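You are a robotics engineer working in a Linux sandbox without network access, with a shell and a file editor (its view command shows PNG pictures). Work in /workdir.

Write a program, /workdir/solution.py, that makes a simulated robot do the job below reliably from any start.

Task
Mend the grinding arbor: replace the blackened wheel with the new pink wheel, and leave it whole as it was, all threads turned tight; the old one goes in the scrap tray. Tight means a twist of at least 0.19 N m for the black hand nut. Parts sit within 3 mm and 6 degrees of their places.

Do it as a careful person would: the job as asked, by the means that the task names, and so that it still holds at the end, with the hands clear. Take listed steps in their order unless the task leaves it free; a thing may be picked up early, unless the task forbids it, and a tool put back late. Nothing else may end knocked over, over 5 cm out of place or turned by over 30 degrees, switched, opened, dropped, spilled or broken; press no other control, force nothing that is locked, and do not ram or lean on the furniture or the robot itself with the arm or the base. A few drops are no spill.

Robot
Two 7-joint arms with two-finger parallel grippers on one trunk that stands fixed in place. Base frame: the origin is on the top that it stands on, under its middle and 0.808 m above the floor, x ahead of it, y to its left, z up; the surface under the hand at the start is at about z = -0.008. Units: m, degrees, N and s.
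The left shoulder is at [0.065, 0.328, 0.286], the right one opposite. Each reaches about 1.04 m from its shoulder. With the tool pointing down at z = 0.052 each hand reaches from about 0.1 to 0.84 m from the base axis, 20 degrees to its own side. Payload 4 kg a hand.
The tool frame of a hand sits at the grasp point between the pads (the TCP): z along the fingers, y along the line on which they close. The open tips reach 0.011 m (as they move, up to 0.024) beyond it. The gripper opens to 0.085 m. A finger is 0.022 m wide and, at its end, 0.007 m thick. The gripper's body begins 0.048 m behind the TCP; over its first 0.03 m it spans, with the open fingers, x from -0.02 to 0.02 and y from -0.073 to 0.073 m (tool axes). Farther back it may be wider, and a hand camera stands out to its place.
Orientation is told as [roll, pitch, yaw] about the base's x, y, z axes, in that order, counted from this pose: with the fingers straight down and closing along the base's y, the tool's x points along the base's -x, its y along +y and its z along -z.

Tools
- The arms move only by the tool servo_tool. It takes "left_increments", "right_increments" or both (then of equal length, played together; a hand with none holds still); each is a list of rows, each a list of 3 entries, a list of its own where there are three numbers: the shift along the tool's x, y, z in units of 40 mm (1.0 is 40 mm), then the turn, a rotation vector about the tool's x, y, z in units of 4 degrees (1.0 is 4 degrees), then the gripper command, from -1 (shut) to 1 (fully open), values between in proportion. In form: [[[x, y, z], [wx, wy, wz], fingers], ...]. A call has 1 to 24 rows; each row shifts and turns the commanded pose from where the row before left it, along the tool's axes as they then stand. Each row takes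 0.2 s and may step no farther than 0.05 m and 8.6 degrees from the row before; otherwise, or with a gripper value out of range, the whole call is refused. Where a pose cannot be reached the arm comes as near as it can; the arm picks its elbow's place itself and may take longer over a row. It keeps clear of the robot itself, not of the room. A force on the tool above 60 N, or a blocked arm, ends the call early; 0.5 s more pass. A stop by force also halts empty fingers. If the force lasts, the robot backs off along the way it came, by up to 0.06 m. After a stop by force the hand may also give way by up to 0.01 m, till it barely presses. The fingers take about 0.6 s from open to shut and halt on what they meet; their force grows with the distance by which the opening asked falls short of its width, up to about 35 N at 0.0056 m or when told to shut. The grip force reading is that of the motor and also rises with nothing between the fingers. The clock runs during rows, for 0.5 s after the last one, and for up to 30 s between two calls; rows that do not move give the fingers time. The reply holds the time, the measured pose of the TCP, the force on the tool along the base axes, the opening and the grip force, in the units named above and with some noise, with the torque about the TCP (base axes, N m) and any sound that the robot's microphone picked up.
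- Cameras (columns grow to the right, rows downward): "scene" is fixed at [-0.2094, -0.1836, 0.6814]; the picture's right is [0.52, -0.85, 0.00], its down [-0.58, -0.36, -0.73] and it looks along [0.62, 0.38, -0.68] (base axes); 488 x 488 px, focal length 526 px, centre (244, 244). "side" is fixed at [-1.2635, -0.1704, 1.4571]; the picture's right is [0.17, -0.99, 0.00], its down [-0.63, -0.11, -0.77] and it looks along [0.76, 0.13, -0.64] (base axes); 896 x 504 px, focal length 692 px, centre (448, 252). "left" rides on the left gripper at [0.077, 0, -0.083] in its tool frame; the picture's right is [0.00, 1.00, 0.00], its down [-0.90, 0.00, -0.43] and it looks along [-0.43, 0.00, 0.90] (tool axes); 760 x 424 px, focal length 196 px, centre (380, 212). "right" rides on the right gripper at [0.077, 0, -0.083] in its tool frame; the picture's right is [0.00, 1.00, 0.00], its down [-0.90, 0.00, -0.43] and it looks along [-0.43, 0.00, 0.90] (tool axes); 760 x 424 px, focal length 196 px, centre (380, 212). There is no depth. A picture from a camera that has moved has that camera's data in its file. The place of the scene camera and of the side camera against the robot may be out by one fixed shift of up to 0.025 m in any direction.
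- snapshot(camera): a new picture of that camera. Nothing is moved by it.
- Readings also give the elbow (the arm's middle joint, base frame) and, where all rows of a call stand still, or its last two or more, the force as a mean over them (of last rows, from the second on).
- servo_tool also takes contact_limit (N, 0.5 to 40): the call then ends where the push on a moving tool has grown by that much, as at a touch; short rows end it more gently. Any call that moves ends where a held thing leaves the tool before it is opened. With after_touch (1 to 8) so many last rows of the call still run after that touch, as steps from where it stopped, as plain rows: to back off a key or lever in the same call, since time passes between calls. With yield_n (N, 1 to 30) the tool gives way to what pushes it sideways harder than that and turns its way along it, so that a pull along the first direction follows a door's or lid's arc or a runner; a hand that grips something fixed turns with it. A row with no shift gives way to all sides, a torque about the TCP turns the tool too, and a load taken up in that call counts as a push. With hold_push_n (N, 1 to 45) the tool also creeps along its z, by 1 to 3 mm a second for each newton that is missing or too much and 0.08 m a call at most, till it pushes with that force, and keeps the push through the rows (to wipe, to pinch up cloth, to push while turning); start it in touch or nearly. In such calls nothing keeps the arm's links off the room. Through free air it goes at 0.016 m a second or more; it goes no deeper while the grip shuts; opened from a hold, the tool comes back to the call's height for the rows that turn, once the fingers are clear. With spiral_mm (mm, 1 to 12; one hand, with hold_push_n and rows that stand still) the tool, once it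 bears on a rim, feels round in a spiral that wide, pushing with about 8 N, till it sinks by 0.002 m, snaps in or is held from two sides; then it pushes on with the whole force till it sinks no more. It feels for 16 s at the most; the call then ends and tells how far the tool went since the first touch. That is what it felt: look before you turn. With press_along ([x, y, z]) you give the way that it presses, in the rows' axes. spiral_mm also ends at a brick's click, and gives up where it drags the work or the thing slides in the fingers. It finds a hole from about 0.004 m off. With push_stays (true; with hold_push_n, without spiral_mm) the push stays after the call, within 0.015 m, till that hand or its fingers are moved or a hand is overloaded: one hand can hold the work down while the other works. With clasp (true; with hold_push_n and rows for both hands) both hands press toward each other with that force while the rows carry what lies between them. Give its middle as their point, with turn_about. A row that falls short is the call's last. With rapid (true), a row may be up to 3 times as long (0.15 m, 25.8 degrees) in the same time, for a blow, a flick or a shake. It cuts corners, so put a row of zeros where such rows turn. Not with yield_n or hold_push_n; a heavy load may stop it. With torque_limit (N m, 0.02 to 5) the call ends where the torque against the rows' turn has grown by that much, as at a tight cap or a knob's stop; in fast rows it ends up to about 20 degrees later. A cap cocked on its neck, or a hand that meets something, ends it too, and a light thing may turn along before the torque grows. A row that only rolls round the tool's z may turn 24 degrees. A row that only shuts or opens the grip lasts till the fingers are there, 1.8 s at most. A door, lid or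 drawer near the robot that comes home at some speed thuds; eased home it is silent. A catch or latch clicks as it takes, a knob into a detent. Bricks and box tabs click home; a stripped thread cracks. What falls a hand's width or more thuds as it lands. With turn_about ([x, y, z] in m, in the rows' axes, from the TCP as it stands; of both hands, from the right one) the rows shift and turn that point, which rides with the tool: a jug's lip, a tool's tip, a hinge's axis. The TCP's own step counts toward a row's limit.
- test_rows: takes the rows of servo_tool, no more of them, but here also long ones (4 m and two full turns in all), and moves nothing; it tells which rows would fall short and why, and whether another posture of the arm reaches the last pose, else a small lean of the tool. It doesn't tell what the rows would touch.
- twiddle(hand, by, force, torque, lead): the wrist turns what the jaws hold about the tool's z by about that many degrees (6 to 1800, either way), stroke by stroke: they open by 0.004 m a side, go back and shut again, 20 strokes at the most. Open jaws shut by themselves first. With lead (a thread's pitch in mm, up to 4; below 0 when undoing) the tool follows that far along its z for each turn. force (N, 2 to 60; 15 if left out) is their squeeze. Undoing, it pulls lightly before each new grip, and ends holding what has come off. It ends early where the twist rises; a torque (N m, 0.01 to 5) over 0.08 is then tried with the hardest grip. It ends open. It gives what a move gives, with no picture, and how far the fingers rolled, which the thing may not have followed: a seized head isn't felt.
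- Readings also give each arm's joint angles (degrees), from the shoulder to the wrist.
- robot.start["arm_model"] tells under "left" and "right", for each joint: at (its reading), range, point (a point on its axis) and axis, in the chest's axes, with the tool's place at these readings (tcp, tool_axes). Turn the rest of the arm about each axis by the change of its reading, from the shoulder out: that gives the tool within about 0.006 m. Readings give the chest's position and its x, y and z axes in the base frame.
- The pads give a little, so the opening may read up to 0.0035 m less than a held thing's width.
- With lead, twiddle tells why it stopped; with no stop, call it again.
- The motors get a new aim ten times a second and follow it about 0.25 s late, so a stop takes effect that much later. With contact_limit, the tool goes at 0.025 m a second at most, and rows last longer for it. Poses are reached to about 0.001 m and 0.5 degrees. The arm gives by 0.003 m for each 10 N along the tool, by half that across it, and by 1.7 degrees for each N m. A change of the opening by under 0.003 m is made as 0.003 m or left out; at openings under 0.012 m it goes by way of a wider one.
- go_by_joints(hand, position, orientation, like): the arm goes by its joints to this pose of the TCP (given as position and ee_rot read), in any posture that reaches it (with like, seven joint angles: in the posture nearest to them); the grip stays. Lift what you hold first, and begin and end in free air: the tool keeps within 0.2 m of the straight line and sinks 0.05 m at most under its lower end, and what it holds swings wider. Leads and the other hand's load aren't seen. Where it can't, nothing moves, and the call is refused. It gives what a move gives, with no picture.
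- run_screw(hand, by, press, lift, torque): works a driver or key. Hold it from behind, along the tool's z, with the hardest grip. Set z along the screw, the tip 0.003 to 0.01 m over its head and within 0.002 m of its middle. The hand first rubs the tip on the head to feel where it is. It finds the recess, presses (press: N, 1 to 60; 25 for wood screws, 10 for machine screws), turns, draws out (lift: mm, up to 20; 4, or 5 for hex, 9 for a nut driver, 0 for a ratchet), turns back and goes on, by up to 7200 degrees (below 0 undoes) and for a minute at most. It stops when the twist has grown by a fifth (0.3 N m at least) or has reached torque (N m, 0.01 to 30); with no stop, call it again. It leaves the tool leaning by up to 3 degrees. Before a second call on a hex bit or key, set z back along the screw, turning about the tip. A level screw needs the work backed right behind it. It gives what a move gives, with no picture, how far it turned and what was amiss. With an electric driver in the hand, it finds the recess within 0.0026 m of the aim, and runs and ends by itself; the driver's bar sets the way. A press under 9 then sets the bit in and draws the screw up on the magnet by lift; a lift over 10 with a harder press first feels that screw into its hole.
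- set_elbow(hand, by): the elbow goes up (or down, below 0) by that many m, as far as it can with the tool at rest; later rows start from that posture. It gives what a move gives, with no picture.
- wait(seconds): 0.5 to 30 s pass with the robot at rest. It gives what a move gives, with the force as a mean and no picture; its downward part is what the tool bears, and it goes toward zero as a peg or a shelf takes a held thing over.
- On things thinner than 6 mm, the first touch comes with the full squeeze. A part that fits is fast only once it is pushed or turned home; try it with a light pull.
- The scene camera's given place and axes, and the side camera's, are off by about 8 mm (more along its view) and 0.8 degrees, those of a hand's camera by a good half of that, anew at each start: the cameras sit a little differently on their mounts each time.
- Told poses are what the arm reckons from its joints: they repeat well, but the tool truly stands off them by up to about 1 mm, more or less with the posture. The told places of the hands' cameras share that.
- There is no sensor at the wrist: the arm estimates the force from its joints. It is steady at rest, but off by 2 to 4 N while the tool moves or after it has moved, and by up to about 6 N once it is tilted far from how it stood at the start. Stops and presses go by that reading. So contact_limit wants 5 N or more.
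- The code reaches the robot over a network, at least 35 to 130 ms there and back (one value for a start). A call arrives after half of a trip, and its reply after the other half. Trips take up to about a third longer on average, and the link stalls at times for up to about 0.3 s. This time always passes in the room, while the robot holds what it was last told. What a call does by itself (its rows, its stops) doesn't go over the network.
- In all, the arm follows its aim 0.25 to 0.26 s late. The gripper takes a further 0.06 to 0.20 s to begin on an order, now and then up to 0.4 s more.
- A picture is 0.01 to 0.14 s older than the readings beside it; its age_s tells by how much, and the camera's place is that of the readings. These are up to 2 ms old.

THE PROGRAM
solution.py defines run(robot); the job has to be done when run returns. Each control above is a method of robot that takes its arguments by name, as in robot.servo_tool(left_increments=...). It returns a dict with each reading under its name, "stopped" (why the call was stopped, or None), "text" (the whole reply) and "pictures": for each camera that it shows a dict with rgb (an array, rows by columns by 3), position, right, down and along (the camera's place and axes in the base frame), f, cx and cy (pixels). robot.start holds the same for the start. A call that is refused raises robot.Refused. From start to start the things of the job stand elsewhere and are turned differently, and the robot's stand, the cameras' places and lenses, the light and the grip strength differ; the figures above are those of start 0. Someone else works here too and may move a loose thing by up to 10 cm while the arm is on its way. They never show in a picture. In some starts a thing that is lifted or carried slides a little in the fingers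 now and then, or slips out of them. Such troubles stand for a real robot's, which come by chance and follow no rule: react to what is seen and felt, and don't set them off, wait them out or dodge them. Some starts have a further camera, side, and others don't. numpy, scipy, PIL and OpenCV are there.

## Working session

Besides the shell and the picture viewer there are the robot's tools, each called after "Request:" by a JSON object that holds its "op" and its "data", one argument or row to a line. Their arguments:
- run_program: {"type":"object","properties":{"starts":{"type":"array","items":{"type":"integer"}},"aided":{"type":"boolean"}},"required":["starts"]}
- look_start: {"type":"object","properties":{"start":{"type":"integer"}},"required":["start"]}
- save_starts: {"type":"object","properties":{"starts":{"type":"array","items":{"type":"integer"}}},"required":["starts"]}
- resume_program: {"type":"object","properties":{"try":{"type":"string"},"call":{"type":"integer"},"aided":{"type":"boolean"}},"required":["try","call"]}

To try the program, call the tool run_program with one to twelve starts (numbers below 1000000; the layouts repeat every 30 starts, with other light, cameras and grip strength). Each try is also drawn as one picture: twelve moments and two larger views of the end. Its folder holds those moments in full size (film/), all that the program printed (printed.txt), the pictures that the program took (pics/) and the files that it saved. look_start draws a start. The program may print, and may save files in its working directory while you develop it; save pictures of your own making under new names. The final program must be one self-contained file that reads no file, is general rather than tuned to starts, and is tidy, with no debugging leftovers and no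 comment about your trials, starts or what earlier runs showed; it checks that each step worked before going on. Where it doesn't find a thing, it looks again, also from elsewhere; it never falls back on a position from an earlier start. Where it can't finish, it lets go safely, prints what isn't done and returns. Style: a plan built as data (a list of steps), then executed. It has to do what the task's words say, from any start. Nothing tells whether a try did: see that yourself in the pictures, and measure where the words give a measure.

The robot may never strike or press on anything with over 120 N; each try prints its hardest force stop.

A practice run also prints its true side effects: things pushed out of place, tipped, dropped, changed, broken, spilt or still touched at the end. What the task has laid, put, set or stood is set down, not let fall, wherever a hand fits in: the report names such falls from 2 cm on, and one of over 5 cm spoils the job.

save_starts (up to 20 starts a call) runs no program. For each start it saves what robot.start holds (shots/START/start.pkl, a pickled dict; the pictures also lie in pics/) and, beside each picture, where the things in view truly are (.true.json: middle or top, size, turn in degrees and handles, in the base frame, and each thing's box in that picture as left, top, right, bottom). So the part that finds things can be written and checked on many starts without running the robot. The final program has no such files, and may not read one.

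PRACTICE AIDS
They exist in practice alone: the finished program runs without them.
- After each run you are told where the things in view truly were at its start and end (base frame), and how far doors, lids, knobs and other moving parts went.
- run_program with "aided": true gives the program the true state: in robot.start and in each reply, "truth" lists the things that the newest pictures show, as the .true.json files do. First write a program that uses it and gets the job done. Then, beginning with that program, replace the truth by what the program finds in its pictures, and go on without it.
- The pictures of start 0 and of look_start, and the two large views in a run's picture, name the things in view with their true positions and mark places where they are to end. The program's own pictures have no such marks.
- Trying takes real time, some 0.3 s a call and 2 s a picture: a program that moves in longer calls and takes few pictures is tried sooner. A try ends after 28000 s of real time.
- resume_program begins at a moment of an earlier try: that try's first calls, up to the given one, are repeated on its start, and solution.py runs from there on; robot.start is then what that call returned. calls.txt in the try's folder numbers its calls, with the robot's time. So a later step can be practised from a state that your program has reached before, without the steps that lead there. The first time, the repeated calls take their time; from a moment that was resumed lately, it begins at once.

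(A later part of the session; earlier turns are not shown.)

```bash
cd /workdir; cat > tools_dump.py <<'E'
import json,pickle,sys,glob
import numpy as np
for s in sorted(int(p.split('/')[1]) for p in glob.glob('shots/*')):
    st=pickle.load(open(f'shots/{s}/start.pkl','rb'))
    T={}
    for f in glob.glob(f'shots/{s}/pics/*.true.json'):
        for t in json.load(open(f))['things']:
            T[t['name']]=t
    def g(n):
        if n not in T: return '-'
        t=T[n]; c=t.get('centre',t.get('top'))
        return f"({c[0]:.2f},{c[1]:.2f})"
    known={'black hand nut','blackened wheel','coarse blue wheel','leaflet','pink wheel','scrap','scrap tray','steel flange','thin green wheel','wide brass spacer'}
    print(s,len(st['pictures']),'arb',g('black hand nut'),T['black hand nut']['yaw'],T['black hand nut']['foot_top_z'],'pink',g('pink wheel'),'blue',g('coarse blue wheel'),'tray',g('scrap'),'leaf',g('leaflet'),T.get('leaflet',{}).get('yaw'),set(T)-known,np.round(st['pictures']['scene']['position'],2), round(st['pictures']['left']['f']))
E
python3 tools_dump.py
python3 - <<'E'
from PIL import Image
for k in range(2):
    W=Image.new('RGB',(488*4,488*3))
    for i in range(12):
        W.paste(Image.open(f'shots/{k*12+i+1}/pics/000_scene.png'),((i%4)*488,(i//4)*488))
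    W.save(f'/tmp/m{k}.png')
E
```

```text
0 4 arb (0.35,0.15) -133.0 [0.093, 0.109] pink (0.48,0.35) blue (0.58,0.31) tray (0.22,-0.07) leaf (0.50,-0.11) -132.0 set() [-0.21 -0.18  0.68] 196
1 4 arb (0.54,-0.06) 171.0 [0.095, 0.111] pink (0.66,-0.08) blue - tray (0.26,0.03) leaf (0.49,-0.28) 165.0 set() [1.07 0.23 1.08] 196
2 4 arb (0.58,-0.01) 179.0 [0.097, 0.113] pink (0.83,0.14) blue - tray (0.37,-0.07) leaf (0.66,-0.32) 176.0 set() [1.32 0.15 0.61] 196
3 4 arb (0.49,-0.02) 177.0 [0.093, 0.109] pink (0.84,0.06) blue - tray (0.20,0.02) leaf (0.47,-0.29) -180.0 set() [0.96 0.44 0.79] 196
4 4 arb (0.25,0.09) -75.0 [0.092, 0.108] pink (0.20,0.18) blue (0.23,0.37) tray (0.24,-0.22) leaf (0.54,0.15) -68.0 set() [-0.28  0.38  0.64] 196
5 4 arb (0.51,-0.07) 169.0 [0.099, 0.115] pink (0.63,-0.10) blue - tray (0.33,0.00) leaf (0.44,-0.34) 156.0 set() [1.42 0.08 0.81] 196
6 4 arb (0.28,0.12) -124.0 [0.098, 0.114] pink (0.33,0.28) blue (0.48,0.31) tray (0.19,-0.09) leaf (0.61,0.09) -128.0 set() [-0.77  0.06  0.76] 196
7 4 arb (0.40,0.38) -129.0 [0.094, 0.11] pink (0.53,0.39) blue (0.62,0.55) tray (0.21,0.17) leaf (0.67,0.18) -116.0 set() [0.11 0.9  0.63] 196
8 4 arb (0.54,0.01) 178.0 [0.094, 0.11] pink (0.94,0.10) blue - tray (0.26,0.01) leaf (0.60,-0.29) -173.0 set() [1.03 0.53 0.78] 196
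9 4 arb (0.57,-0.03) 178.0 [0.098, 0.114] pink (0.79,0.09) blue - tray (0.36,0.07) leaf (0.51,-0.23) 169.0 set() [1.1  0.28 0.74] 196
10 4 arb (0.54,-0.04) 173.0 [0.093, 0.109] pink (0.66,0.12) blue - tray (0.30,0.01) leaf (0.47,-0.22) 172.0 set() [0.86 0.33 0.83] 196
11 4 arb (0.51,-0.02) 2.0 [0.096, 0.112] pink (0.35,-0.01) blue (0.24,0.03) tray (0.72,-0.02) leaf (0.60,0.19) 0.0 set() [ 0.03 -0.27  0.67] 196
12 4 arb (0.56,0.01) -177.0 [0.098, 0.114] pink (0.75,-0.03) blue - tray (0.36,-0.05) leaf (0.56,-0.33) -167.0 set() [1.02 0.42 0.6 ] 196
13 4 arb (0.46,0.03) 10.0 [0.092, 0.108] pink (0.28,0.06) blue (0.18,0.04) tray (0.72,-0.03) leaf (0.46,0.29) 26.0 set() [1.29 0.01 1.06] 196
14 4 arb (0.57,-0.08) 170.0 [0.099, 0.115] pink (0.67,0.03) blue - tray (0.34,-0.01) leaf (0.48,-0.26) 162.0 set() [1.39 0.26 0.84] 196
15 4 arb (0.57,-0.03) 177.0 [0.099, 0.115] pink (0.80,0.12) blue - tray (0.27,0.07) leaf - None set() [1.11 0.15 0.9 ] 196
16 4 arb (0.38,-0.06) -13.0 [0.1, 0.116] pink (0.25,-0.02) blue (0.13,0.06) tray (0.60,-0.10) leaf (0.49,0.18) -1.0 set() [ 0.04 -0.44  0.72] 196
17 4 arb (0.43,0.04) 10.0 [0.094, 0.11] pink (0.27,0.06) blue - tray (0.64,0.08) leaf (0.45,0.26) 6.0 set() [ 0.94 -0.22  0.71] 196
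18 4 arb (0.28,0.07) -95.0 [0.096, 0.112] pink (0.32,0.21) blue (0.36,0.33) tray (0.13,-0.18) leaf (0.50,-0.03) -81.0 set() [-0.22  0.32  0.8 ] 196
19 4 arb (0.24,0.10) -80.0 [0.093, 0.109] pink (0.17,0.32) blue (0.25,0.37) tray (0.31,-0.18) leaf (0.50,0.26) -76.0 set() [-0.26  0.57  1.14] 196
20 4 arb (0.28,0.07) -86.0 [0.092, 0.108] pink (0.10,0.23) blue (0.33,0.35) tray (0.17,-0.18) leaf (0.54,0.23) -93.0 set() [-0.27 -0.38  0.84] 196
21 4 arb (0.42,0.06) 12.0 [0.091, 0.107] pink (0.22,-0.04) blue (0.15,0.07) tray (0.63,-0.01) leaf (0.44,0.33) 12.0 set() [ 1.02 -0.2   0.72] 196
22 4 arb (0.25,0.07) -83.0 [0.093, 0.109] pink (0.18,0.18) blue (0.27,0.35) tray (0.23,-0.15) leaf (0.54,0.21) -88.0 set() [-0.09  0.44  0.87] 196
23 4 arb (0.51,-0.01) 179.0 [0.1, 0.116] pink (0.62,0.04) blue - tray (0.25,0.03) leaf (0.53,-0.27) 166.0 set() [0.97 0.11 0.83] 196
24 4 arb (0.54,-0.06) 170.0 [0.098, 0.114] pink (0.68,-0.01) blue (0.80,-0.17) tray (0.28,-0.04) leaf (0.58,-0.28) 170.0 set() [1.09 0.25 0.68] 196
25 4 arb (0.54,-0.04) 170.0 [0.093, 0.109] pink (0.64,0.11) blue - tray (0.37,0.03) leaf (0.45,-0.24) 164.0 set() [1.04 0.26 0.74] 196
26 4 arb (0.24,0.21) -93.0 [0.095, 0.111] pink (0.27,0.32) blue (0.32,0.48) tray (0.18,-0.06) leaf (0.51,0.18) -85.0 set() [-0.2  -0.28  0.74] 196
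27 4 arb (0.41,0.01) 1.0 [0.096, 0.112] pink (0.18,-0.18) blue - tray (0.60,0.03) leaf (0.50,0.33) 4.0 set() [-0.29 -0.35  0.63] 196
28 4 arb (0.27,0.14) -78.0 [0.094, 0.11] pink (0.20,0.23) blue (0.27,0.41) tray (0.31,-0.16) leaf (0.52,0.10) -90.0 set() [-0.6  -1.35  1.42] 196
29 4 arb (0.55,0.08) 7.0 [0.099, 0.115] pink (0.57,-0.07) blue (0.27,0.10) tray (0.80,0.01) leaf (0.51,0.31) 14.0 set() [ 1.26 -0.21  0.66] 196
30 4 arb (0.35,0.15) -133.0 [0.092, 0.108] pink (0.48,0.35) blue (0.58,0.31) tray (0.22,-0.07) leaf (0.50,-0.11) -132.0 set() [0.37 1.83 1.38] 196
31 4 arb (0.54,-0.06) 171.0 [0.093, 0.109] pink (0.66,-0.08) blue - tray (0.26,0.03) leaf (0.49,-0.28) 165.0 set() [1.01 0.13 0.73] 196
32 4 arb (0.58,-0.01) 179.0 [0.094, 0.11] pink (0.83,0.14) blue - tray (0.37,-0.07) leaf (0.66,-0.32) 176.0 set() [1.13 0.39 0.77] 196
33 4 arb (0.49,-0.02) 177.0 [0.091, 0.107] pink (0.84,0.06) blue - tray (0.20,0.02) leaf (0.47,-0.29) -180.0 set() [1.07 0.33 0.76] 196
34 4 arb (0.25,0.09) -75.0 [0.092, 0.108] pink (0.20,0.18) blue (0.23,0.37) tray (0.24,-0.22) leaf (0.54,0.15) -68.0 set() [-0.73  0.39  0.8 ] 196
35 4 arb (0.51,-0.07) 169.0 [0.095, 0.111] pink (0.63,-0.10) blue (0.76,-0.19) tray (0.33,0.00) leaf (0.44,-0.34) 156.0 set() [0.98 0.04 0.79] 196
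36 4 arb (0.28,0.12) -124.0 [0.092, 0.108] pink (0.33,0.28) blue (0.48,0.31) tray (0.19,-0.09) leaf (0.61,0.09) -128.0 set() [0.15 0.86 0.66] 196
37 4 arb (0.40,0.38) -129.0 [0.095, 0.111] pink (0.53,0.39) blue (0.62,0.55) tray (0.21,0.17) leaf (0.67,0.18) -116.0 set() [-0.09 -0.09  0.72] 196
38 4 arb (0.54,0.01) 178.0 [0.097, 0.113] pink (0.94,0.10) blue - tray (0.26,0.01) leaf (0.60,-0.29) -173.0 set() [1.21 0.36 0.71] 196
39 4 arb (0.57,-0.03) 178.0 [0.1, 0.116] pink (0.79,0.09) blue - tray (0.36,0.07) leaf (0.51,-0.23) 169.0 set() [1.14 0.24 0.72] 196
```

View /tmp/m0.png

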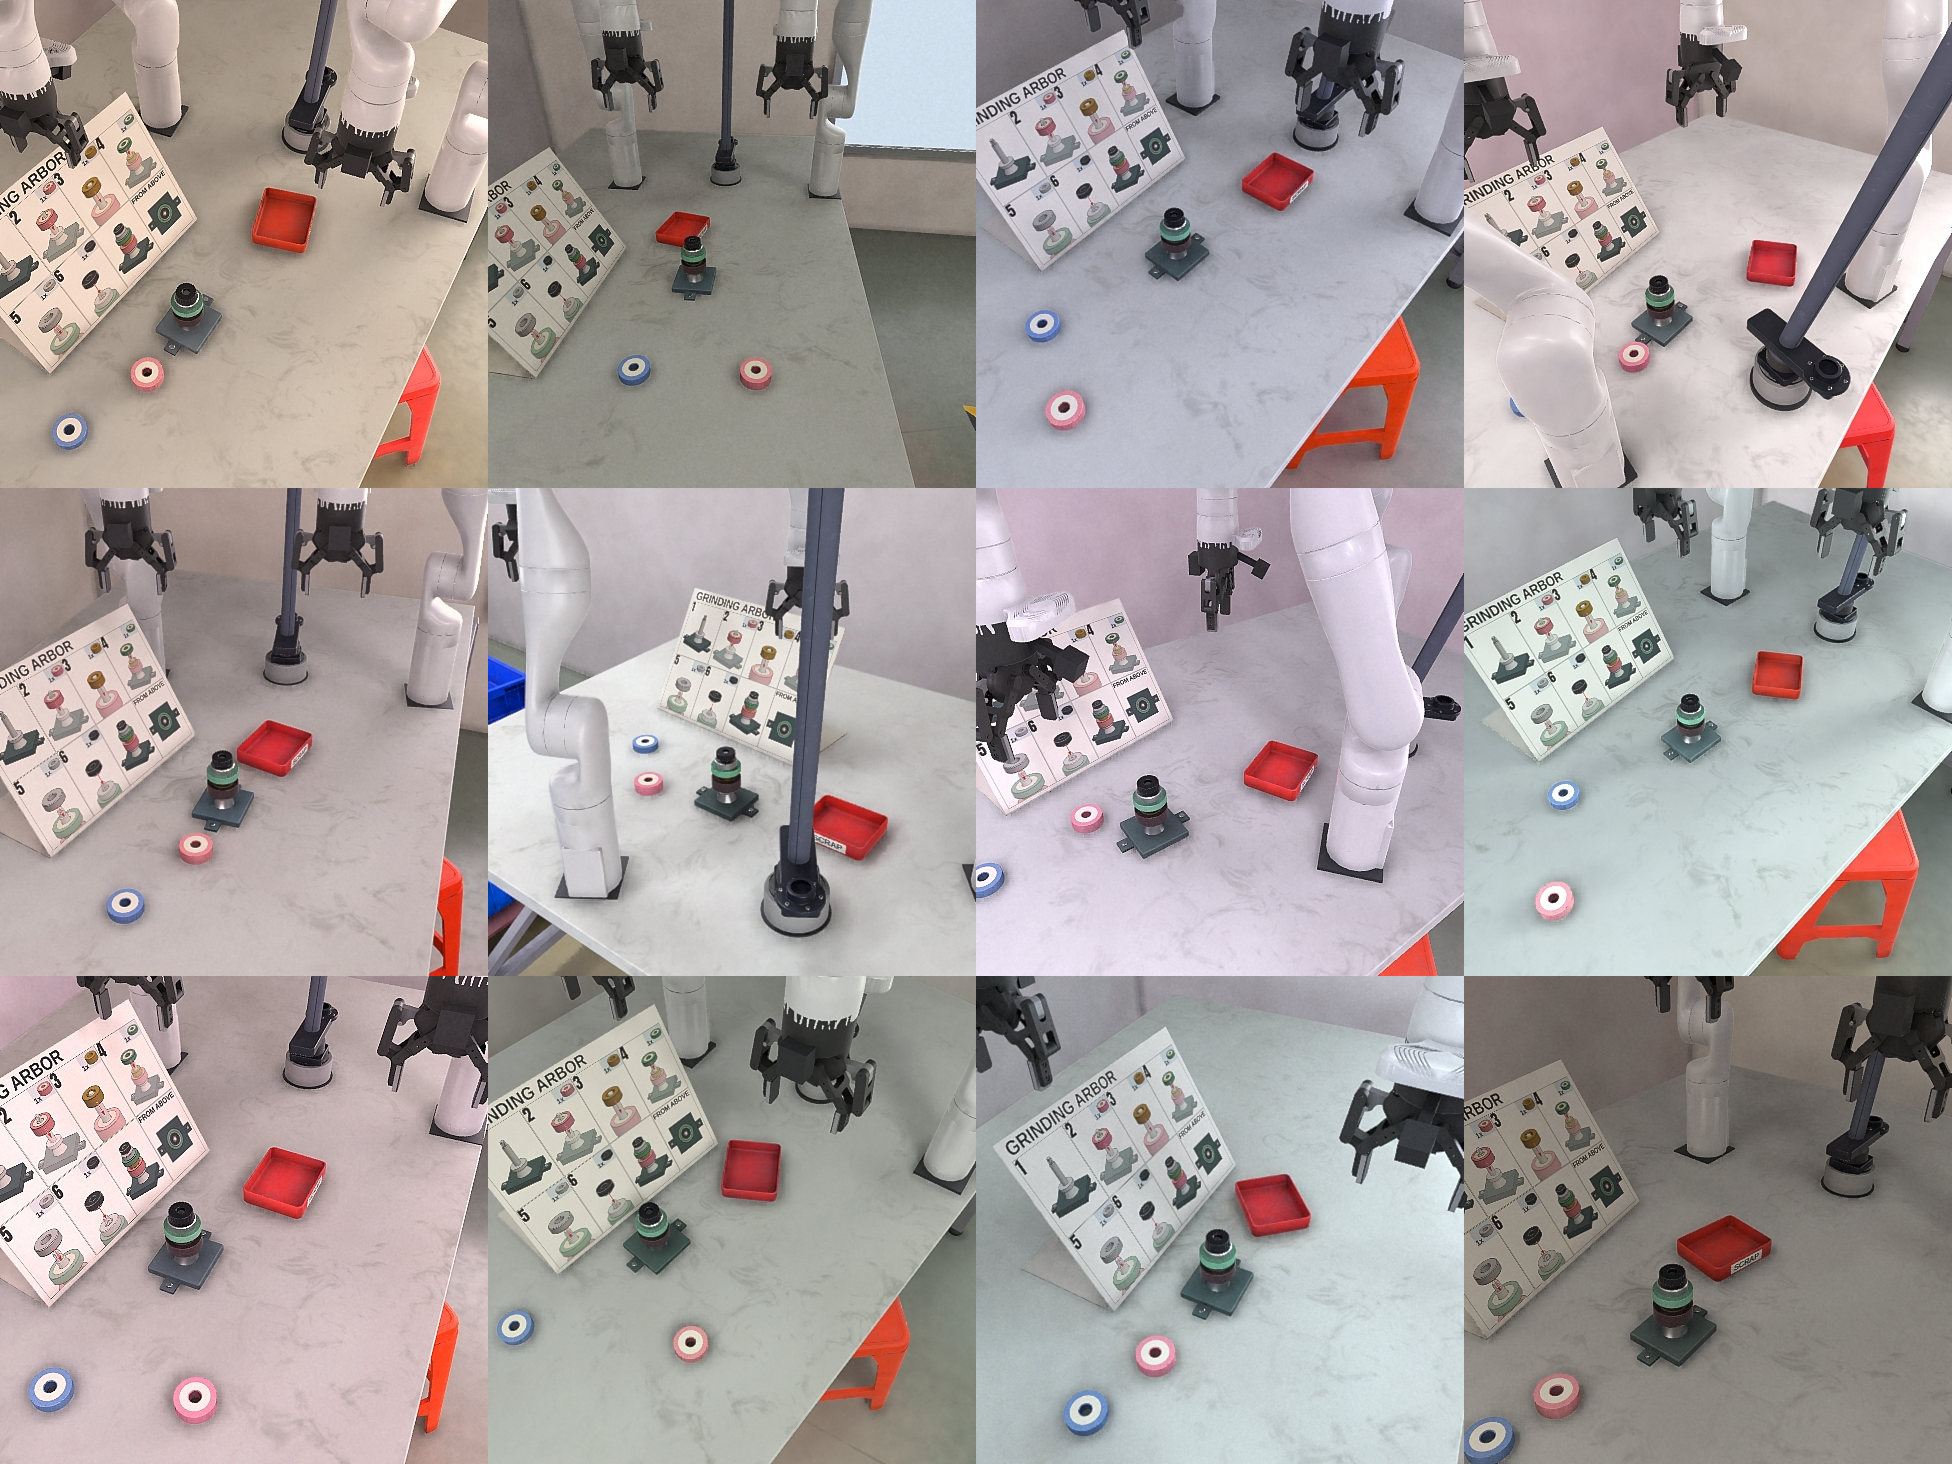

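```bash
cd /workdir; mkdir -p dev; cat > dev/lib0.py <<'E'
import numpy as np, pickle, time
from scipy.spatial.transform import Rotation as Rot
R0=np.diag([-1.,1,-1])
def rot(rpy): return Rot.from_euler('xyz',rpy,degrees=True).as_matrix()@R0
class Arm:
    def __init__(s,robot,side):
        s.r=robot; s.side=side; s.last=robot.start; s.grip=1.0
    def get(s,k): return np.array(s.last[f'{s.side}_{k}'])
    @property
    def p(s): return s.get('position')
    @property
    def R(s): return rot(s.get('ee_rot'))
    def rows(s,p,R,step=0.04,turn=8):
        p0,Rc=s.p,s.R
        rv=Rot.from_matrix(Rc.T@R).as_rotvec()
        n=max(1,int(np.ceil(max(np.linalg.norm(p-p0)/step,np.degrees(np.linalg.norm(rv))/turn))))
        out=[]
        for i in range(n):
            out.append([list(Rc.T@(p-p0)/n/0.04),list(np.degrees(rv)/n/4),s.grip])
            Rc=Rc@Rot.from_rotvec(rv/n).as_matrix()
        return out
    def servo(s,rows,**k):
        t=time.time()
        s.last=s.r.servo_tool(**{f'{s.side}_increments':rows},**k)
        s.show(f'servo {len(rows)} {k} {time.time()-t:.1f}s')
        return s.last
    def show(s,tag):
        print(tag,'t',s.last['clock'],'p',s.p,'r',s.get('ee_rot'),'F',s.get('wrist_force'),'T',s.get('wrist_torque'),'w',s.get('gripper_width'),s.get('grasp_force'),'q',s.get('joint angles'),s.last['stopped'])
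        extra=[l for l in s.last['text'].split('\n') if not l.startswith(('left_','right_','chest','clock'))]
        if extra: print('    ',extra)
    def move(s,p,R=None,step=0.04,**k):
        rows=s.rows(np.array(p,float),s.R if R is None else R,step)
        for i in range(0,len(rows),24): s.servo(rows[i:i+24],**k)
    def jaw(s,w):
        s.grip=float(np.clip(w/0.085*2-1,-1,1)); s.servo([[[0,0,0],[0,0,0],s.grip]])
    def snap(s,name,cam=None):
        t=time.time()
        r=s.r.snapshot(camera=cam or s.side)
        pic=dict(r['pictures'][cam or s.side])
        pickle.dump(dict(pic=pic,p=s.p,R=s.R,w=s.get('gripper_width'),truth=r.get('truth')),open(name+'.pkl','wb'))
        print('snap',name,f'{time.time()-t:.1f}s')
        return r
def truth(robot):
    T=robot.start['truth']
    return {t['name']:t for t in (T['things'] if isinstance(T,dict) else T)}
E
cat dev/lib0.py > solution.py; cat >> solution.py <<'E'
def run(robot):
    print(dir(robot)); print(robot.start['truth'])
    T=truth(robot); c=np.array(T['black hand nut']['centre'])
    a=Arm(robot,'left')
    a.move(c+[0,0,0.15],rot([0,0,0])); print(a.last['text'],list(a.last), a.last['pictures'].keys())
    r=a.snap('a0'); print(r['text'],list(r))
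    a.move(c+[0,0,0.05],rot([0,0,0])); a.snap('a1')
    a.move(c+[0,0,0.05],rot([0,0,-90])); a.snap('a2')
    a.move(c+[0,0,0.05],rot([0,0,-170])); a.snap('a3')
    a.move(c+[0,0,0.05],rot([0,0,0]))
    a.move(c+[0,0,0.05],rot([0,0,90])); a.snap('a4')
    a.move(c+[0,0,0.05],rot([0,0,0]))
    a.move(c+[0,0,0.018],rot([0,0,0])); a.snap('a5')
    a.move(c+[0,0,0.06],rot([0,0,0]))
    a.move(c+[-0.08,0,0.06],rot([0,0,0]))
    a.move(c+[-0.08,0,-0.03],rot([0,0,0])); a.snap('a6')
    print(robot.test_rows(left_increments=[[[-20,0,0],[0,0,0],1]]))
E
```

```text
(no output)
```

Request:
{"op": "run_program", "data": {
  "starts": [0],
  "aided": true
}}

```text
start 0: the program ran to its end; ended at 22 s after 19 calls; force stops 0; side effects: none; picture: runs/003_start0/film.png
truly, at the start (base frame, m): pink wheel middle [0.479, 0.352, 0.002], turned 48.0 degrees; thin green wheel middle [0.35, 0.151, 0.074], turned -133.0 degrees; steel flange middle [0.35, 0.151, 0.086], turned -133.0 degrees; black hand nut middle [0.35, 0.151, 0.101], turned -133.0 degrees; blackened wheel middle [0.35, 0.151, 0.044], turned -133.0 degrees; scrap top [0.219, -0.072, -0.004], turned -136.0 degrees; leaflet middle [0.496, -0.113, 0.125], turned -132.0 degrees; coarse blue wheel middle [0.577, 0.309, 0.0], turned -133.0 degrees; scrap tray middle [0.219, -0.072, 0.007], turned -136.0 degrees
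truly, at the end (base frame, m): pink wheel middle [0.479, 0.352, 0.002], turned 48.0 degrees; wide brass spacer middle [0.35, 0.151, 0.061], turned -133.0 degrees; thin green wheel middle [0.35, 0.151, 0.074], turned -133.0 degrees; steel flange middle [0.35, 0.151, 0.086], turned -133.0 degrees; black hand nut middle [0.35, 0.151, 0.101], turned -133.0 degrees; blackened wheel middle [0.35, 0.151, 0.044], turned -133.0 degrees; scrap top [0.219, -0.072, -0.004], turned -136.0 degrees; scrap tray middle [0.219, -0.072, 0.007], turned -136.0 degrees; leaflet middle [0.496, -0.113, 0.125], turned -132.0 degrees; coarse blue wheel middle [0.577, 0.309, 0.0], turned -133.0 degrees
.1616] r [ 0.1 -0.4  0. ] F [0.9 1.2 0. ] T [-0.26  0.22 -0.03] w 0.0853 0.1 q [156.7 -57.8  81.3 120.2  58.3  81.1  83.1] None
     ["left joints allow a turn about the tool's z of: [110.0, -300.0]"]
servo 2 {} 0.5s t 20.8 p [0.2695 0.1506 0.161 ] r [-0.1 -0.4  0.1] F [1.5 1.7 0.4] T [-0.15  0.39  0.11] w 0.0853 0.1 q [159.4 -52.9  76.5 130.6  53.6  75.5  70.2] None
     ["left joints allow a turn about the tool's z of: [130.0, -300.0]"]
servo 3 {} 0.6s t 22.0 p [0.2697 0.151  0.0704] r [ 0.   0.7 -0.4] F [0.5 1.2 1.4] T [-0.21  0.13  0.22] w 0.0853 0.2 q [166.1 -61.   92.8 137.3  70.5  67.   61.8] None
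     ["left joints allow a turn about the tool's z of: [130.0, -260.0]"]
snap a6 0.4s
{'stopped': None, 'text': 'left hand would fall short: row 1 (row 1: joint 1 at its end (1 is at the shoulder); short by 0.356 m and 0.0 degrees; no clear posture reaches the last pose from here)', 'left hand would fall short': 'row 1 (row 1: joint 1 at its end (1 is at the shoulder); short by 0.356 m and 0.0 degrees; no clear posture reaches the last pose from here)', 'truth': [{'name': 'pink wheel', 'centre': [0.479, 0.352, 0.002], 'size': [0.056, 0.056, 0.02], 'yaw': 48.0, 'tilt': 0, 'foot_top_z': [-0.008, 0.012]}, {'name': 'wide brass spacer', 'centre': [0.35, 0.151, 0.061], 'size': [0.036, 0.036, 0.014], 'yaw': -133.0, 'tilt': 0, 'foot_top_z': [0.054, 0.068]}, {'name': 'thin green wheel', 'centre': [0.35, 0.151, 0.074], 'size': [0.056, 0.056, 0.012], 'yaw': -133.0, 'tilt': 0, 'foot_top_z': [0.068, 0.08]}, {'name': 'steel flange', 'centre': [0.35, 0.151, 0.086], 'size': [0.042, 0.042, 0.012], 'yaw': -133.0, 'tilt': 0, 'foot_top_z': [0.08, 0.092]}, {'name': 'black hand nut', 'centre': [0.35, 0.151, 0.101], 'size': [0.036, 0.036, 0.016], 'yaw': -133.0, 'tilt': 0, 'foot_top_z': [0.093, 0.109]}, {'name': 'blackened wheel', 'centre': [0.35, 0.151, 0.044], 'size': [0.056, 0.056, 0.02], 'yaw': -133.0, 'tilt': 0, 'foot_top_z': [0.034, 0.054]}, {'name': 'scrap', 'top': [0.219, -0.072, -0.004], 'size': [0.124, 0.104], 'yaw': -136.0}, {'name': 'scrap tray', 'centre': [0.219, -0.072, 0.007], 'size': [0.13, 0.11, 0.03], 'yaw': -136.0, 'tilt': 0, 'foot_top_z': [-0.008, 0.022]}, {'name': 'leaflet', 'centre': [0.496, -0.113, 0.125], 'size': [0.42, 0.193, 0.265], 'yaw': -132.0, 'tilt': 0, 'foot_top_z': [-0.008, 0.257]}, {'name': 'coarse blue wheel', 'centre': [0.577, 0.309, 0.0], 'size': [0.056, 0.056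, 0.016], 'yaw': -133.0, 'tilt': 0, 'foot_top_z': [-0.008, 0.008]}], 'pictures': {}}
```

```bash
cd /workdir; ls -R runs/003_start0 | head -70; cut -c1-330 runs/003_start0/printed.txt | grep -v "^\[{" | head -70; cat runs/003_start0/calls.txt | cut -c1-200 | head -5
```

```text
runs/003_start0:
a0.pkl
a1.pkl
a2.pkl
a3.pkl
a4.pkl
a5.pkl
a6.pkl
calls.txt
film
film.png
pics
printed.txt
solution.py

runs/003_start0/film:
00_0s.png
01_0s.png
02_6s.png
03_6s.png
04_6s.png
05_12s.png
06_12s.png
07_18s.png
08_18s.png
09_18s.png
10_22s.png
11_22s.png

runs/003_start0/pics:
000_left.json
000_left.png
000_right.json
000_right.png
000_scene.json
000_scene.png
000_side.json
000_side.png
002_left.json
002_left.png
004_left.json
004_left.png
007_left.json
007_left.png
009_left.json
009_left.png
013_left.json
013_left.png
017_left.json
017_left.png
021_left.json
021_left.png
['Refused', '__class__', '__copy__', '__deepcopy__', '__delattr__', '__dict__', '__dir__', '__doc__', '__eq__', '__firstlineno__', '__format__', '__ge__', '__getattr__', '__getattribute__', '__getstate__', '__gt__', '__hash__', '__init__', '__init_subclass__', '__le__', '__lt__', '__module__', '__ne__', '__new__', '__reduce__', 
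servo 6 {} 0.8s t 1.8 p [0.3494 0.1509 0.251 ] r [ 0.2 -0.2  0.2] F [1.8 1.8 0.1] T [-0.32  0.29 -0.03] w 0.0853 0.0 q [147.6 -28.3  92.4 110.3  30.3  71.2 114.2] None
     ["left joints allow a turn about the tool's z of: [100.0, -320.0]"]
clock: 1.8
left_position: [0.3494, 0.1509, 0.251]
left_ee_rot: [0.2, -0.2, 0.2]
left_wrist_force: [1.8, 1.8, 0.1]
left_wrist_torque: [-0.32, 0.29, -0.03]
left_gripper_width: 0.0853
left_grasp_force: 0.0
left_joint angles: [147.6, -28.3, 92.4, 110.3, 30.3, 71.2, 114.2]
left_elbow: [0.2299, 0.424, 0.659]
right_position: [0.3762, 0.0097, 0.3452]
right_ee_rot: [0.0, 0.0, 0.0]
right_wrist_force: [0.0, 0.0, 0.0]
right_wrist_torque: [0.01, 0.0, 0.0]
right_gripper_width: 0.0853
right_grasp_force: 0.1
right_joint angles: [47.8, 21.0, 1.4, 73.4, -0.5, 85.6, 133.5]
right_elbow: [0.1651, -0.2218, 0.679]
left joints allow a turn about the tool's z of: [100.0, -320.0]
chest position: [0.0001, -0.0001, 0.2857]
chest axes: [[1.0, 0.0, 0.0], [0.0, 1.0, 0.0], [0.0, 0.0, 1.0]] ['stopped', 'text', 'clock', 'left_position', 'left_ee_rot', 'left_wrist_force', 'left_wrist_torque', 'left_gripper_width', 'left_grasp_force', 'left_joint angles', 'left_elbow', 'right_position', 'right_ee_rot', 'right_wrist_force', 'right_wrist_torque', 'right_gri
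snap a0 0.4s
taken ['stopped', 'text', 'taken', 'truth', 'pictures']
servo 3 {} 0.6s t 3.2 p [0.3501 0.1504 0.1513] r [-0.2  0.1 -0.3] F [0.8 0.7 1.7] T [-0.19  0.27  0.06] w 0.0853 0.0 q [157.9 -35.4 106.2 120.8  41.9  56.  105.5] None
     ["left joints allow a turn about the tool's z of: [110.0, -300.0]"]
snap a1 0.4s
servo 12 {} 1.4s t 6.3 p [0.3505 0.1507 0.1512] r [  0.   -0.2 -90.1] F [0.4 1.  0.5] T [-0.34  0.24  0.11] w 0.0853 0.0 q [156.8 -58.3  83.  120.9  59.2  79.4 173.3] None
     ["left joints allow a turn about the tool's z of: [20.0, -360.0]"]
snap a2 0.5s
servo 10 {} 0.8s t 8.1 p [0.3481 0.1511 0.1506] r [-1.000e-01  2.000e-01 -1.124e+02] F [1.4 0.5 1. ] T [-0.16  0.37  0.28] w 0.0853 0.0 q [169.8 -87.3  55.8 120.7  68.3 117.5 175.6] None
     ['left hand out of reach, approached as far as the arm can: row 4 (row 4: joint 6, 7 at its end (1 is at the shoulder); short by 0.001 m and 8.0 degrees)', "left joints allow a turn about the tool's z of: [0.0, -360.0]"]
snap a3 0.4s
servo 15 {} 1.6s t 11.8 p [0.3498 0.1507 0.1509] r [-0.1  0.2  0.4] F [0.1 0.5 0.7] T [-0.14  0.17 -0.08] w 0.0853 0.0 q [157.1 -58.9  82.7 120.8  59.3  80.   82.5] None
     ["left joints allow a turn about the tool's z of: [110.0, -300.0]"]
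servo 12 {} 1.4s t 14.8 p [0.3503 0.1507 0.151 ] r [-0.5  0.3 90. ] F [0.4 1.8 0.6] T [-0.36  0.13  0.08] w 0.0853 0.0 q [156.2 -40.6  99.5 121.3  47.9  60.5   8.2] None
     ["left joints allow a turn about the tool's z of: [200.0, -210.0]"]
snap a4 0.4s
servo 12 {} 1.3s t 17.9 p [0.3495 0.1502 0.1507] r [ 0.3  0.4 -0.1] F [1.6 1.5 0.6] T [-0.32  0.61  0.  ] w 0.0853 0.0 q [157.6 -59.3  82.6 120.5  59.4  80.8  82.6] None
     ["left joints allow a turn about the tool's z of: [110.0, -300.0]"]
servo 1 {} 0.5s t 18.7 p [0.3506 0.1513 0.1191] r [-0.1  0.1  0. ] F [ 0.2  1.2 -0.1] T [-0.3   0.35 -0.01] w 0.0853 0.1 q [158.4 -61.9  86.4 123.3  64.2  77.6  80.3] None
     ["left joints allow a turn about the tool's z of: [110.0, -300.0]"]
snap a5 0.4s
servo 2 {} 0.5s t 19.8 p [0.3495 0.1513 0.1616] r [ 0.1 -0.4  0. ] F [0.9 1.2 0. ] T [-0.26  0.22 -0.03] w 0.0853 0.1 q [156.7 -57.8  81.3 120.2  58.3  81.1  83.1] None
     ["left joints allow a turn about the tool's z of: [110.0, -300.0]"]
servo 2 {} 0.5s t 20.8 p [0.2695 0.1506 0.161 ] r [-0.1 -0.4  0.1] F [1.5 1.7 0.4] T [-0.15  0.39  0.11] w 0.0853 0.1 q [159.4 -52.9  76.5 130.6  53.6  75.5  70.2] None
     ["left joints allow a turn about the tool's z of: [130.0, -300.0]"]
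servo 3 {} 0.6s t 22.0 p [0.2697 0.151  0.0704] r [ 0.   0.7 -0.4] F [0.5 1.2 1.4] T [-0.21  0.13  0.22] w 0.0853 0.2 q [166.1 -61.   92.8 137.3  70.5  67.   61.8] None
     ["left joints allow a turn about the tool's z of: [130.0, -260.0]"]
snap a6 0.4s
{'stopped': None, 'text': 'left hand would fall short: row 1 (row 1: joint 1 at its end (1 is at the shoulder); short by 0.356 m and 0.0 degrees; no clear posture reaches the last pose from here)', 'left hand would fall short': 'row 1 (row 1: joint 1 at its end (1 is at the shoulder); short by 0.356 m and 0.0 degrees; no clear p
1 1.8 s servo_tool
2 1.9 s snapshot
3 3.2 s servo_tool
4 3.3 s snapshot
5 6.3 s servo_tool
```

View /workdir/runs/003_start0/film.png

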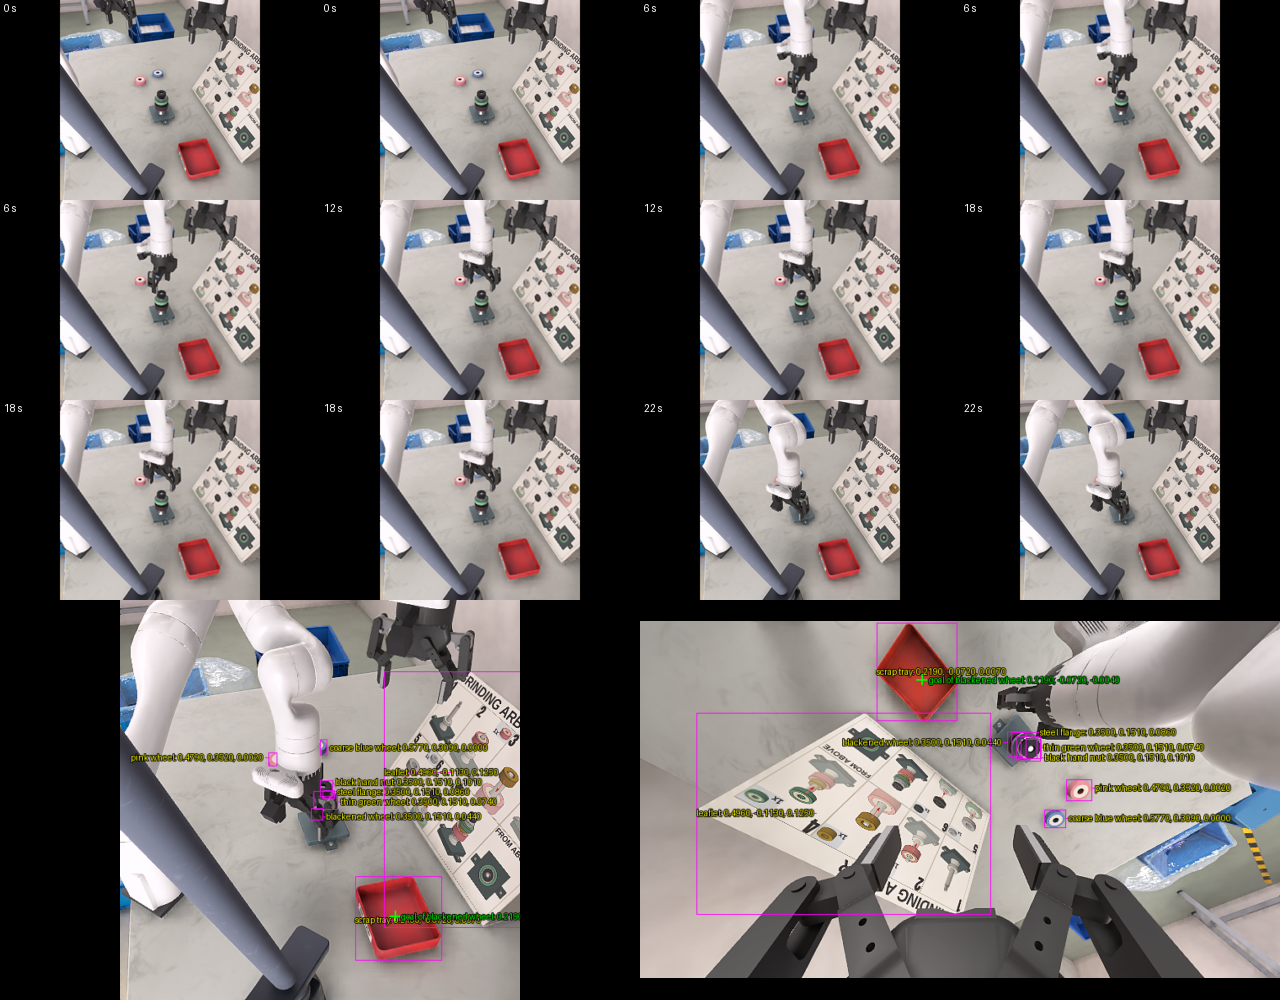

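```bash
cd /workdir; python3 - <<'E'
import pickle,numpy as np
from PIL import Image
W=Image.new('RGB',(1800,1200))
for i,n in enumerate(['a0','a1','a2','a4','a5','a6']):
    d=pickle.load(open(f'runs/003_start0/{n}.pkl','rb'));P=d['pic']
    v=np.array([0.35,0.151,0.08])-P['position']
    u=P['cx']+P['f']*(v@P['right'])/(v@P['along']);w=P['cy']+P['f']*(v@P['down'])/(v@P['along'])
    print(d['R'].T@(P['position']-d['p']), d['R'].T@P['along'], d['R'].T@P['right'],P['f'])
    im=Image.fromarray(P['rgb']).crop((int(u)-75,int(w)-75,int(u)+75,int(w)+75)).resize((600,600),Image.BICUBIC)
    W.paste(im,((i%3)*600,(i//3)*600))
W.save('/tmp/a.png')
E
```

```text
[ 0.076009    0.00055734 -0.08336439] [-0.43035383 -0.00336389  0.90260147] [-0.0015924   0.99999617  0.00299621] 195.9
[ 0.07605278  0.0009119  -0.08327108] [-0.42930617 -0.00130787  0.90316216] [-1.72688539e-04  1.00002593e+00  1.50897350e-03] 195.9
[ 0.07631109  0.00046631 -0.08316688] [-4.31153710e-01  1.57997023e-04  9.02210504e-01] [3.45677459e-04 1.00000092e+00 9.87939624e-05] 195.9
[ 0.07583983  0.00076862 -0.08381395] [-0.43013219 -0.00172254  0.90270962] [-0.00115234  1.00004914  0.00126719] 195.9
[ 0.07614597  0.00045415 -0.08356815] [-0.4306759  -0.00172475  0.90255409] [-1.06283030e-04  1.00000476e+00  1.85448614e-03] 195.9
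[ 0.07622821  0.00047498 -0.08327493] [-0.43147568 -0.00176496  0.90209599] [8.53244069e-04 1.00001822e+00 2.31059652e-03] 195.9
```

View /tmp/a.png

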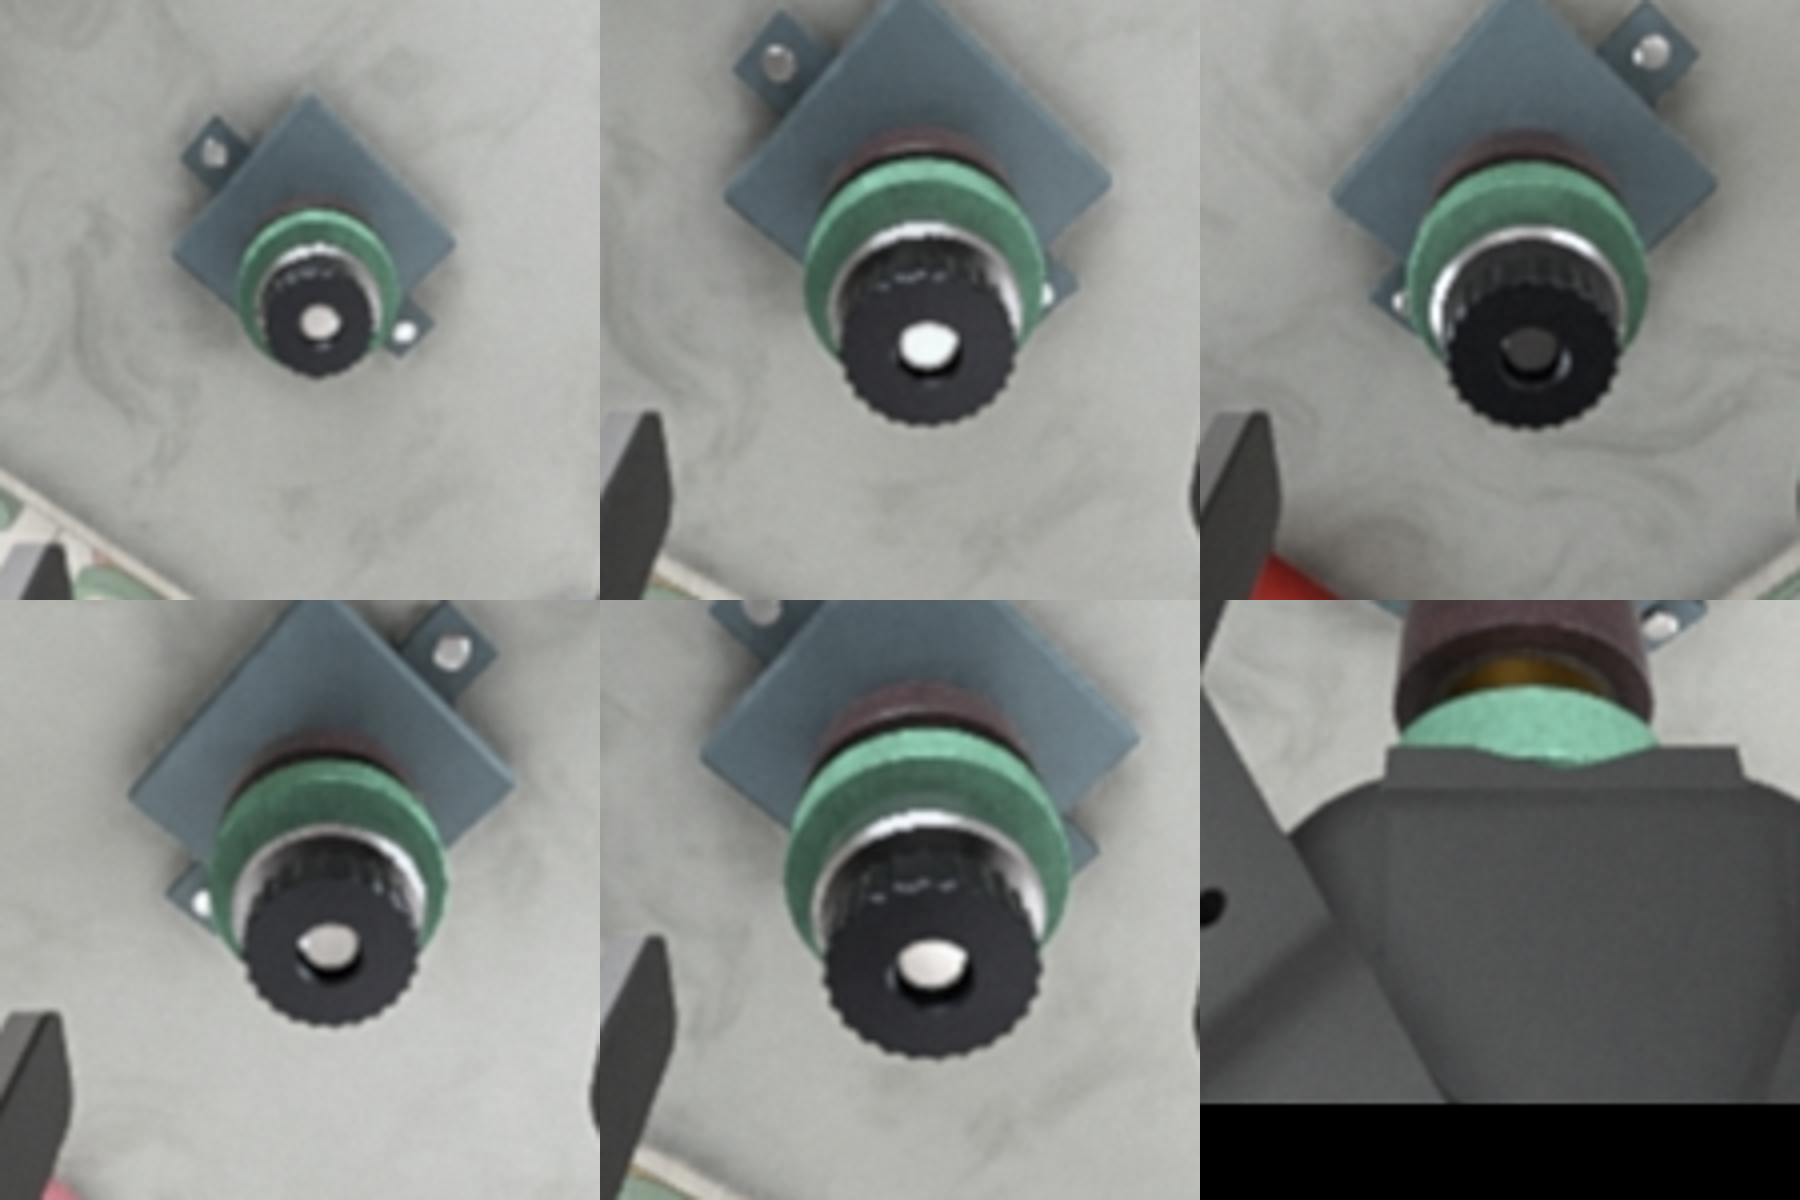

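```bash
cd /workdir; sed -i "s/if not l.startswith(('left_','right_','chest','clock'))/if not l.startswith(('left_','right_','chest','clock')) and 'joints allow' not in l/" dev/lib0.py; sed -i 's/^R0=/np.set_printoptions(suppress=True,linewidth=200)\nR0=/' dev/lib0.py; cat dev/lib0.py > solution.py; cat >> solution.py <<'E'
def tip(w): return 0.0105+np.sqrt(0.05715**2-(w/2-0.0049)**2)-0.043
def run(robot):
    T=truth(robot); c=np.array(T['black hand nut']['centre']); z0=T['pink wheel']['foot_top_z'][0]
    a=Arm(robot,'left'); R=rot([0,0,40])
    P=lambda xy,z: np.array([xy[0],xy[1],z0+z])
    a.move(P(c,0.2),R)
    Z=[[0,0,0],[0,0,0],1]
    for i in range(3):
        a.last=robot.wait(seconds=0.5); a.show('wait')
    for i in range(3): a.servo([Z])
    for i in range(6): a.servo([[[0.0003/0.04,0,0],[0,0,0],1]])
    for i in range(4): a.servo([[[0,0,0],[0.05,0,0],1]])
    a.jaw(0.05)
    a.move(P(c,0.15),R)
    a.move(P(c,0.1035+tip(0.036)),R,step=0.01)
    a.snap('n0')
    a.jaw(0.0); a.snap('n1')
    a.last=robot.wait(seconds=0.5); a.show('wait')
    for i in range(3):
        t=time.time()
        a.last=robot.twiddle(hand='left',by=-1800,force=30,torque=1.0,lead=-2); a.show(f'twiddle {time.time()-t}')
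        print(a.last.keys())
        r=a.snap(f'n2{i}'); print([t for t in r['truth'] if 'nut' in t['name']])
        if a.get('gripper_width')<0.038: break
    a.move(P(c,0.2),R,step=0.01,contact_limit=10)
    a.snap('n3')
E
```

```text
(no output)
```

Request:
{"op": "run_program", "data": {
  "starts": [0],
  "aided": true
}}

```text
start 0: the program ran to its end; ended at 229 s after 32 calls; force stops 0; side effects: ga nut is still touched; picture: runs/004_start0/film.png
truly, at the start (base frame, m): pink wheel middle [0.479, 0.352, 0.002], turned 48.0 degrees; thin green wheel middle [0.35, 0.151, 0.074], turned -133.0 degrees; steel flange middle [0.35, 0.151, 0.086], turned -133.0 degrees; black hand nut middle [0.35, 0.151, 0.101], turned -133.0 degrees; blackened wheel middle [0.35, 0.151, 0.044], turned -133.0 degrees; scrap top [0.219, -0.072, -0.004], turned -136.0 degrees; leaflet middle [0.496, -0.113, 0.125], turned -132.0 degrees; coarse blue wheel middle [0.577, 0.309, 0.0], turned -133.0 degrees; scrap tray middle [0.219, -0.072, 0.007], turned -136.0 degrees
truly, at the end (base frame, m): pink wheel middle [0.479, 0.352, 0.002], turned 48.0 degrees; thin green wheel middle [0.35, 0.151, 0.074], turned -133.0 degrees; steel flange middle [0.35, 0.151, 0.086], turned -133.0 degrees; black hand nut middle [0.35, 0.152, 0.132], turned -45.0 degrees; blackened wheel middle [0.35, 0.151, 0.044], turned -133.0 degrees; scrap top [0.219, -0.072, -0.004], turned -136.0 degrees; scrap tray middle [0.219, -0.072, 0.007], turned -136.0 degrees; leaflet middle [0.496, -0.113, 0.125], turned -132.0 degrees; coarse blue wheel middle [0.577, 0.309, 0.0], turned -133.0 degrees
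ue', 'right_gripper_width', 'right_grasp_force', 'right_joint angles', 'right_elbow', 'chest position', 'chest axes', 'fingers rolled', 'strokes', 'truth', 'pictures'])
snap n20 0.6s
[{'name': 'black hand nut', 'centre': [0.35, 0.151, 0.104], 'size': [0.036, 0.036, 0.016], 'yaw': -83.0, 'tilt': 0, 'foot_top_z': [0.096, 0.112]}]
twiddle 60.14814615249634 t 157.1 p [0.3491 0.1508 0.1244] r [  0.8  -0.7 -80.4] F [1.1 1.  0.1] T [-0.35  0.28  0.11] w 0.0533 0.1 q [ 172.8  -25.6  133.5  123.7   29.    40.6 -158.5] None
     ['fingers rolled: -730.0', 'strokes: 5']
dict_keys(['stopped', 'text', 'clock', 'left_position', 'left_ee_rot', 'left_wrist_force', 'left_mean force', 'left_wrist_torque', 'left_gripper_width', 'left_grasp_force', 'left_joint angles', 'left_elbow', 'right_position', 'right_ee_rot', 'right_wrist_force', 'right_mean force', 'right_wrist_torque', 'right_gripper_width', 'right_grasp_force', 'right_joint angles', 'right_elbow', 'chest position', 'chest axes', 'fingers rolled', 'strokes', 'truth', 'pictures'])
snap n21 0.6s
[{'name': 'black hand nut', 'centre': [0.35, 0.151, 0.108], 'size': [0.036, 0.036, 0.016], 'yaw': -72.0, 'tilt': 0, 'foot_top_z': [0.1, 0.116]}]
twiddle 57.50159192085266 t 227.7 p [0.3491 0.1508 0.1332] r [  0.3  -0.2 -80.3] F [ 2.   1.2 -0.6] T [-0.27  0.47 -0.01] w 0.0353 34.8 q [ 171.5  -25.3  131.6  122.5   27.9   43.3 -157.8] it has come off its thread and is still held
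     ['fingers rolled: -720.0', 'strokes: 5', 'stopped: it has come off its thread and is still held']
dict_keys(['stopped', 'text', 'clock', 'left_position', 'left_ee_rot', 'left_wrist_force', 'left_wrist_torque', 'left_gripper_width', 'left_grasp_force', 'left_joint angles', 'left_elbow', 'right_position', 'right_ee_rot', 'right_wrist_force', 'right_wrist_torque', 'right_gripper_width', 'right_grasp_force', 'right_joint angles', 'right_elbow', 'chest position', 'chest axes', 'fingers rolled', 'strokes', 'truth', 'pictures'])
snap n22 0.6s
[{'name': 'black hand nut', 'centre': [0.35, 0.151, 0.117], 'size': [0.036, 0.036, 0.016], 'yaw': -72.0, 'tilt': 1, 'foot_top_z': [0.108, 0.125]}]
servo 16 {'contact_limit': 10} 1.5s t 229.2 p [0.3503 0.1521 0.1478] r [ -0.2  -0.2 -53.6] F [ 0.8  0.2 -1.3] T [-0.31  0.32  0.05] w 0.0353 34.6 q [ 175.3  -21.2  138.7  120.8   19.6   44.5 -175.2] None
     ['left hand out of reach, approached as far as the arm can: row 4 (row 4: joint 1, 7 at its end (1 is at the shoulder); short by 0.001 m and 3.0 degrees)']
snap n3 0.5s
```

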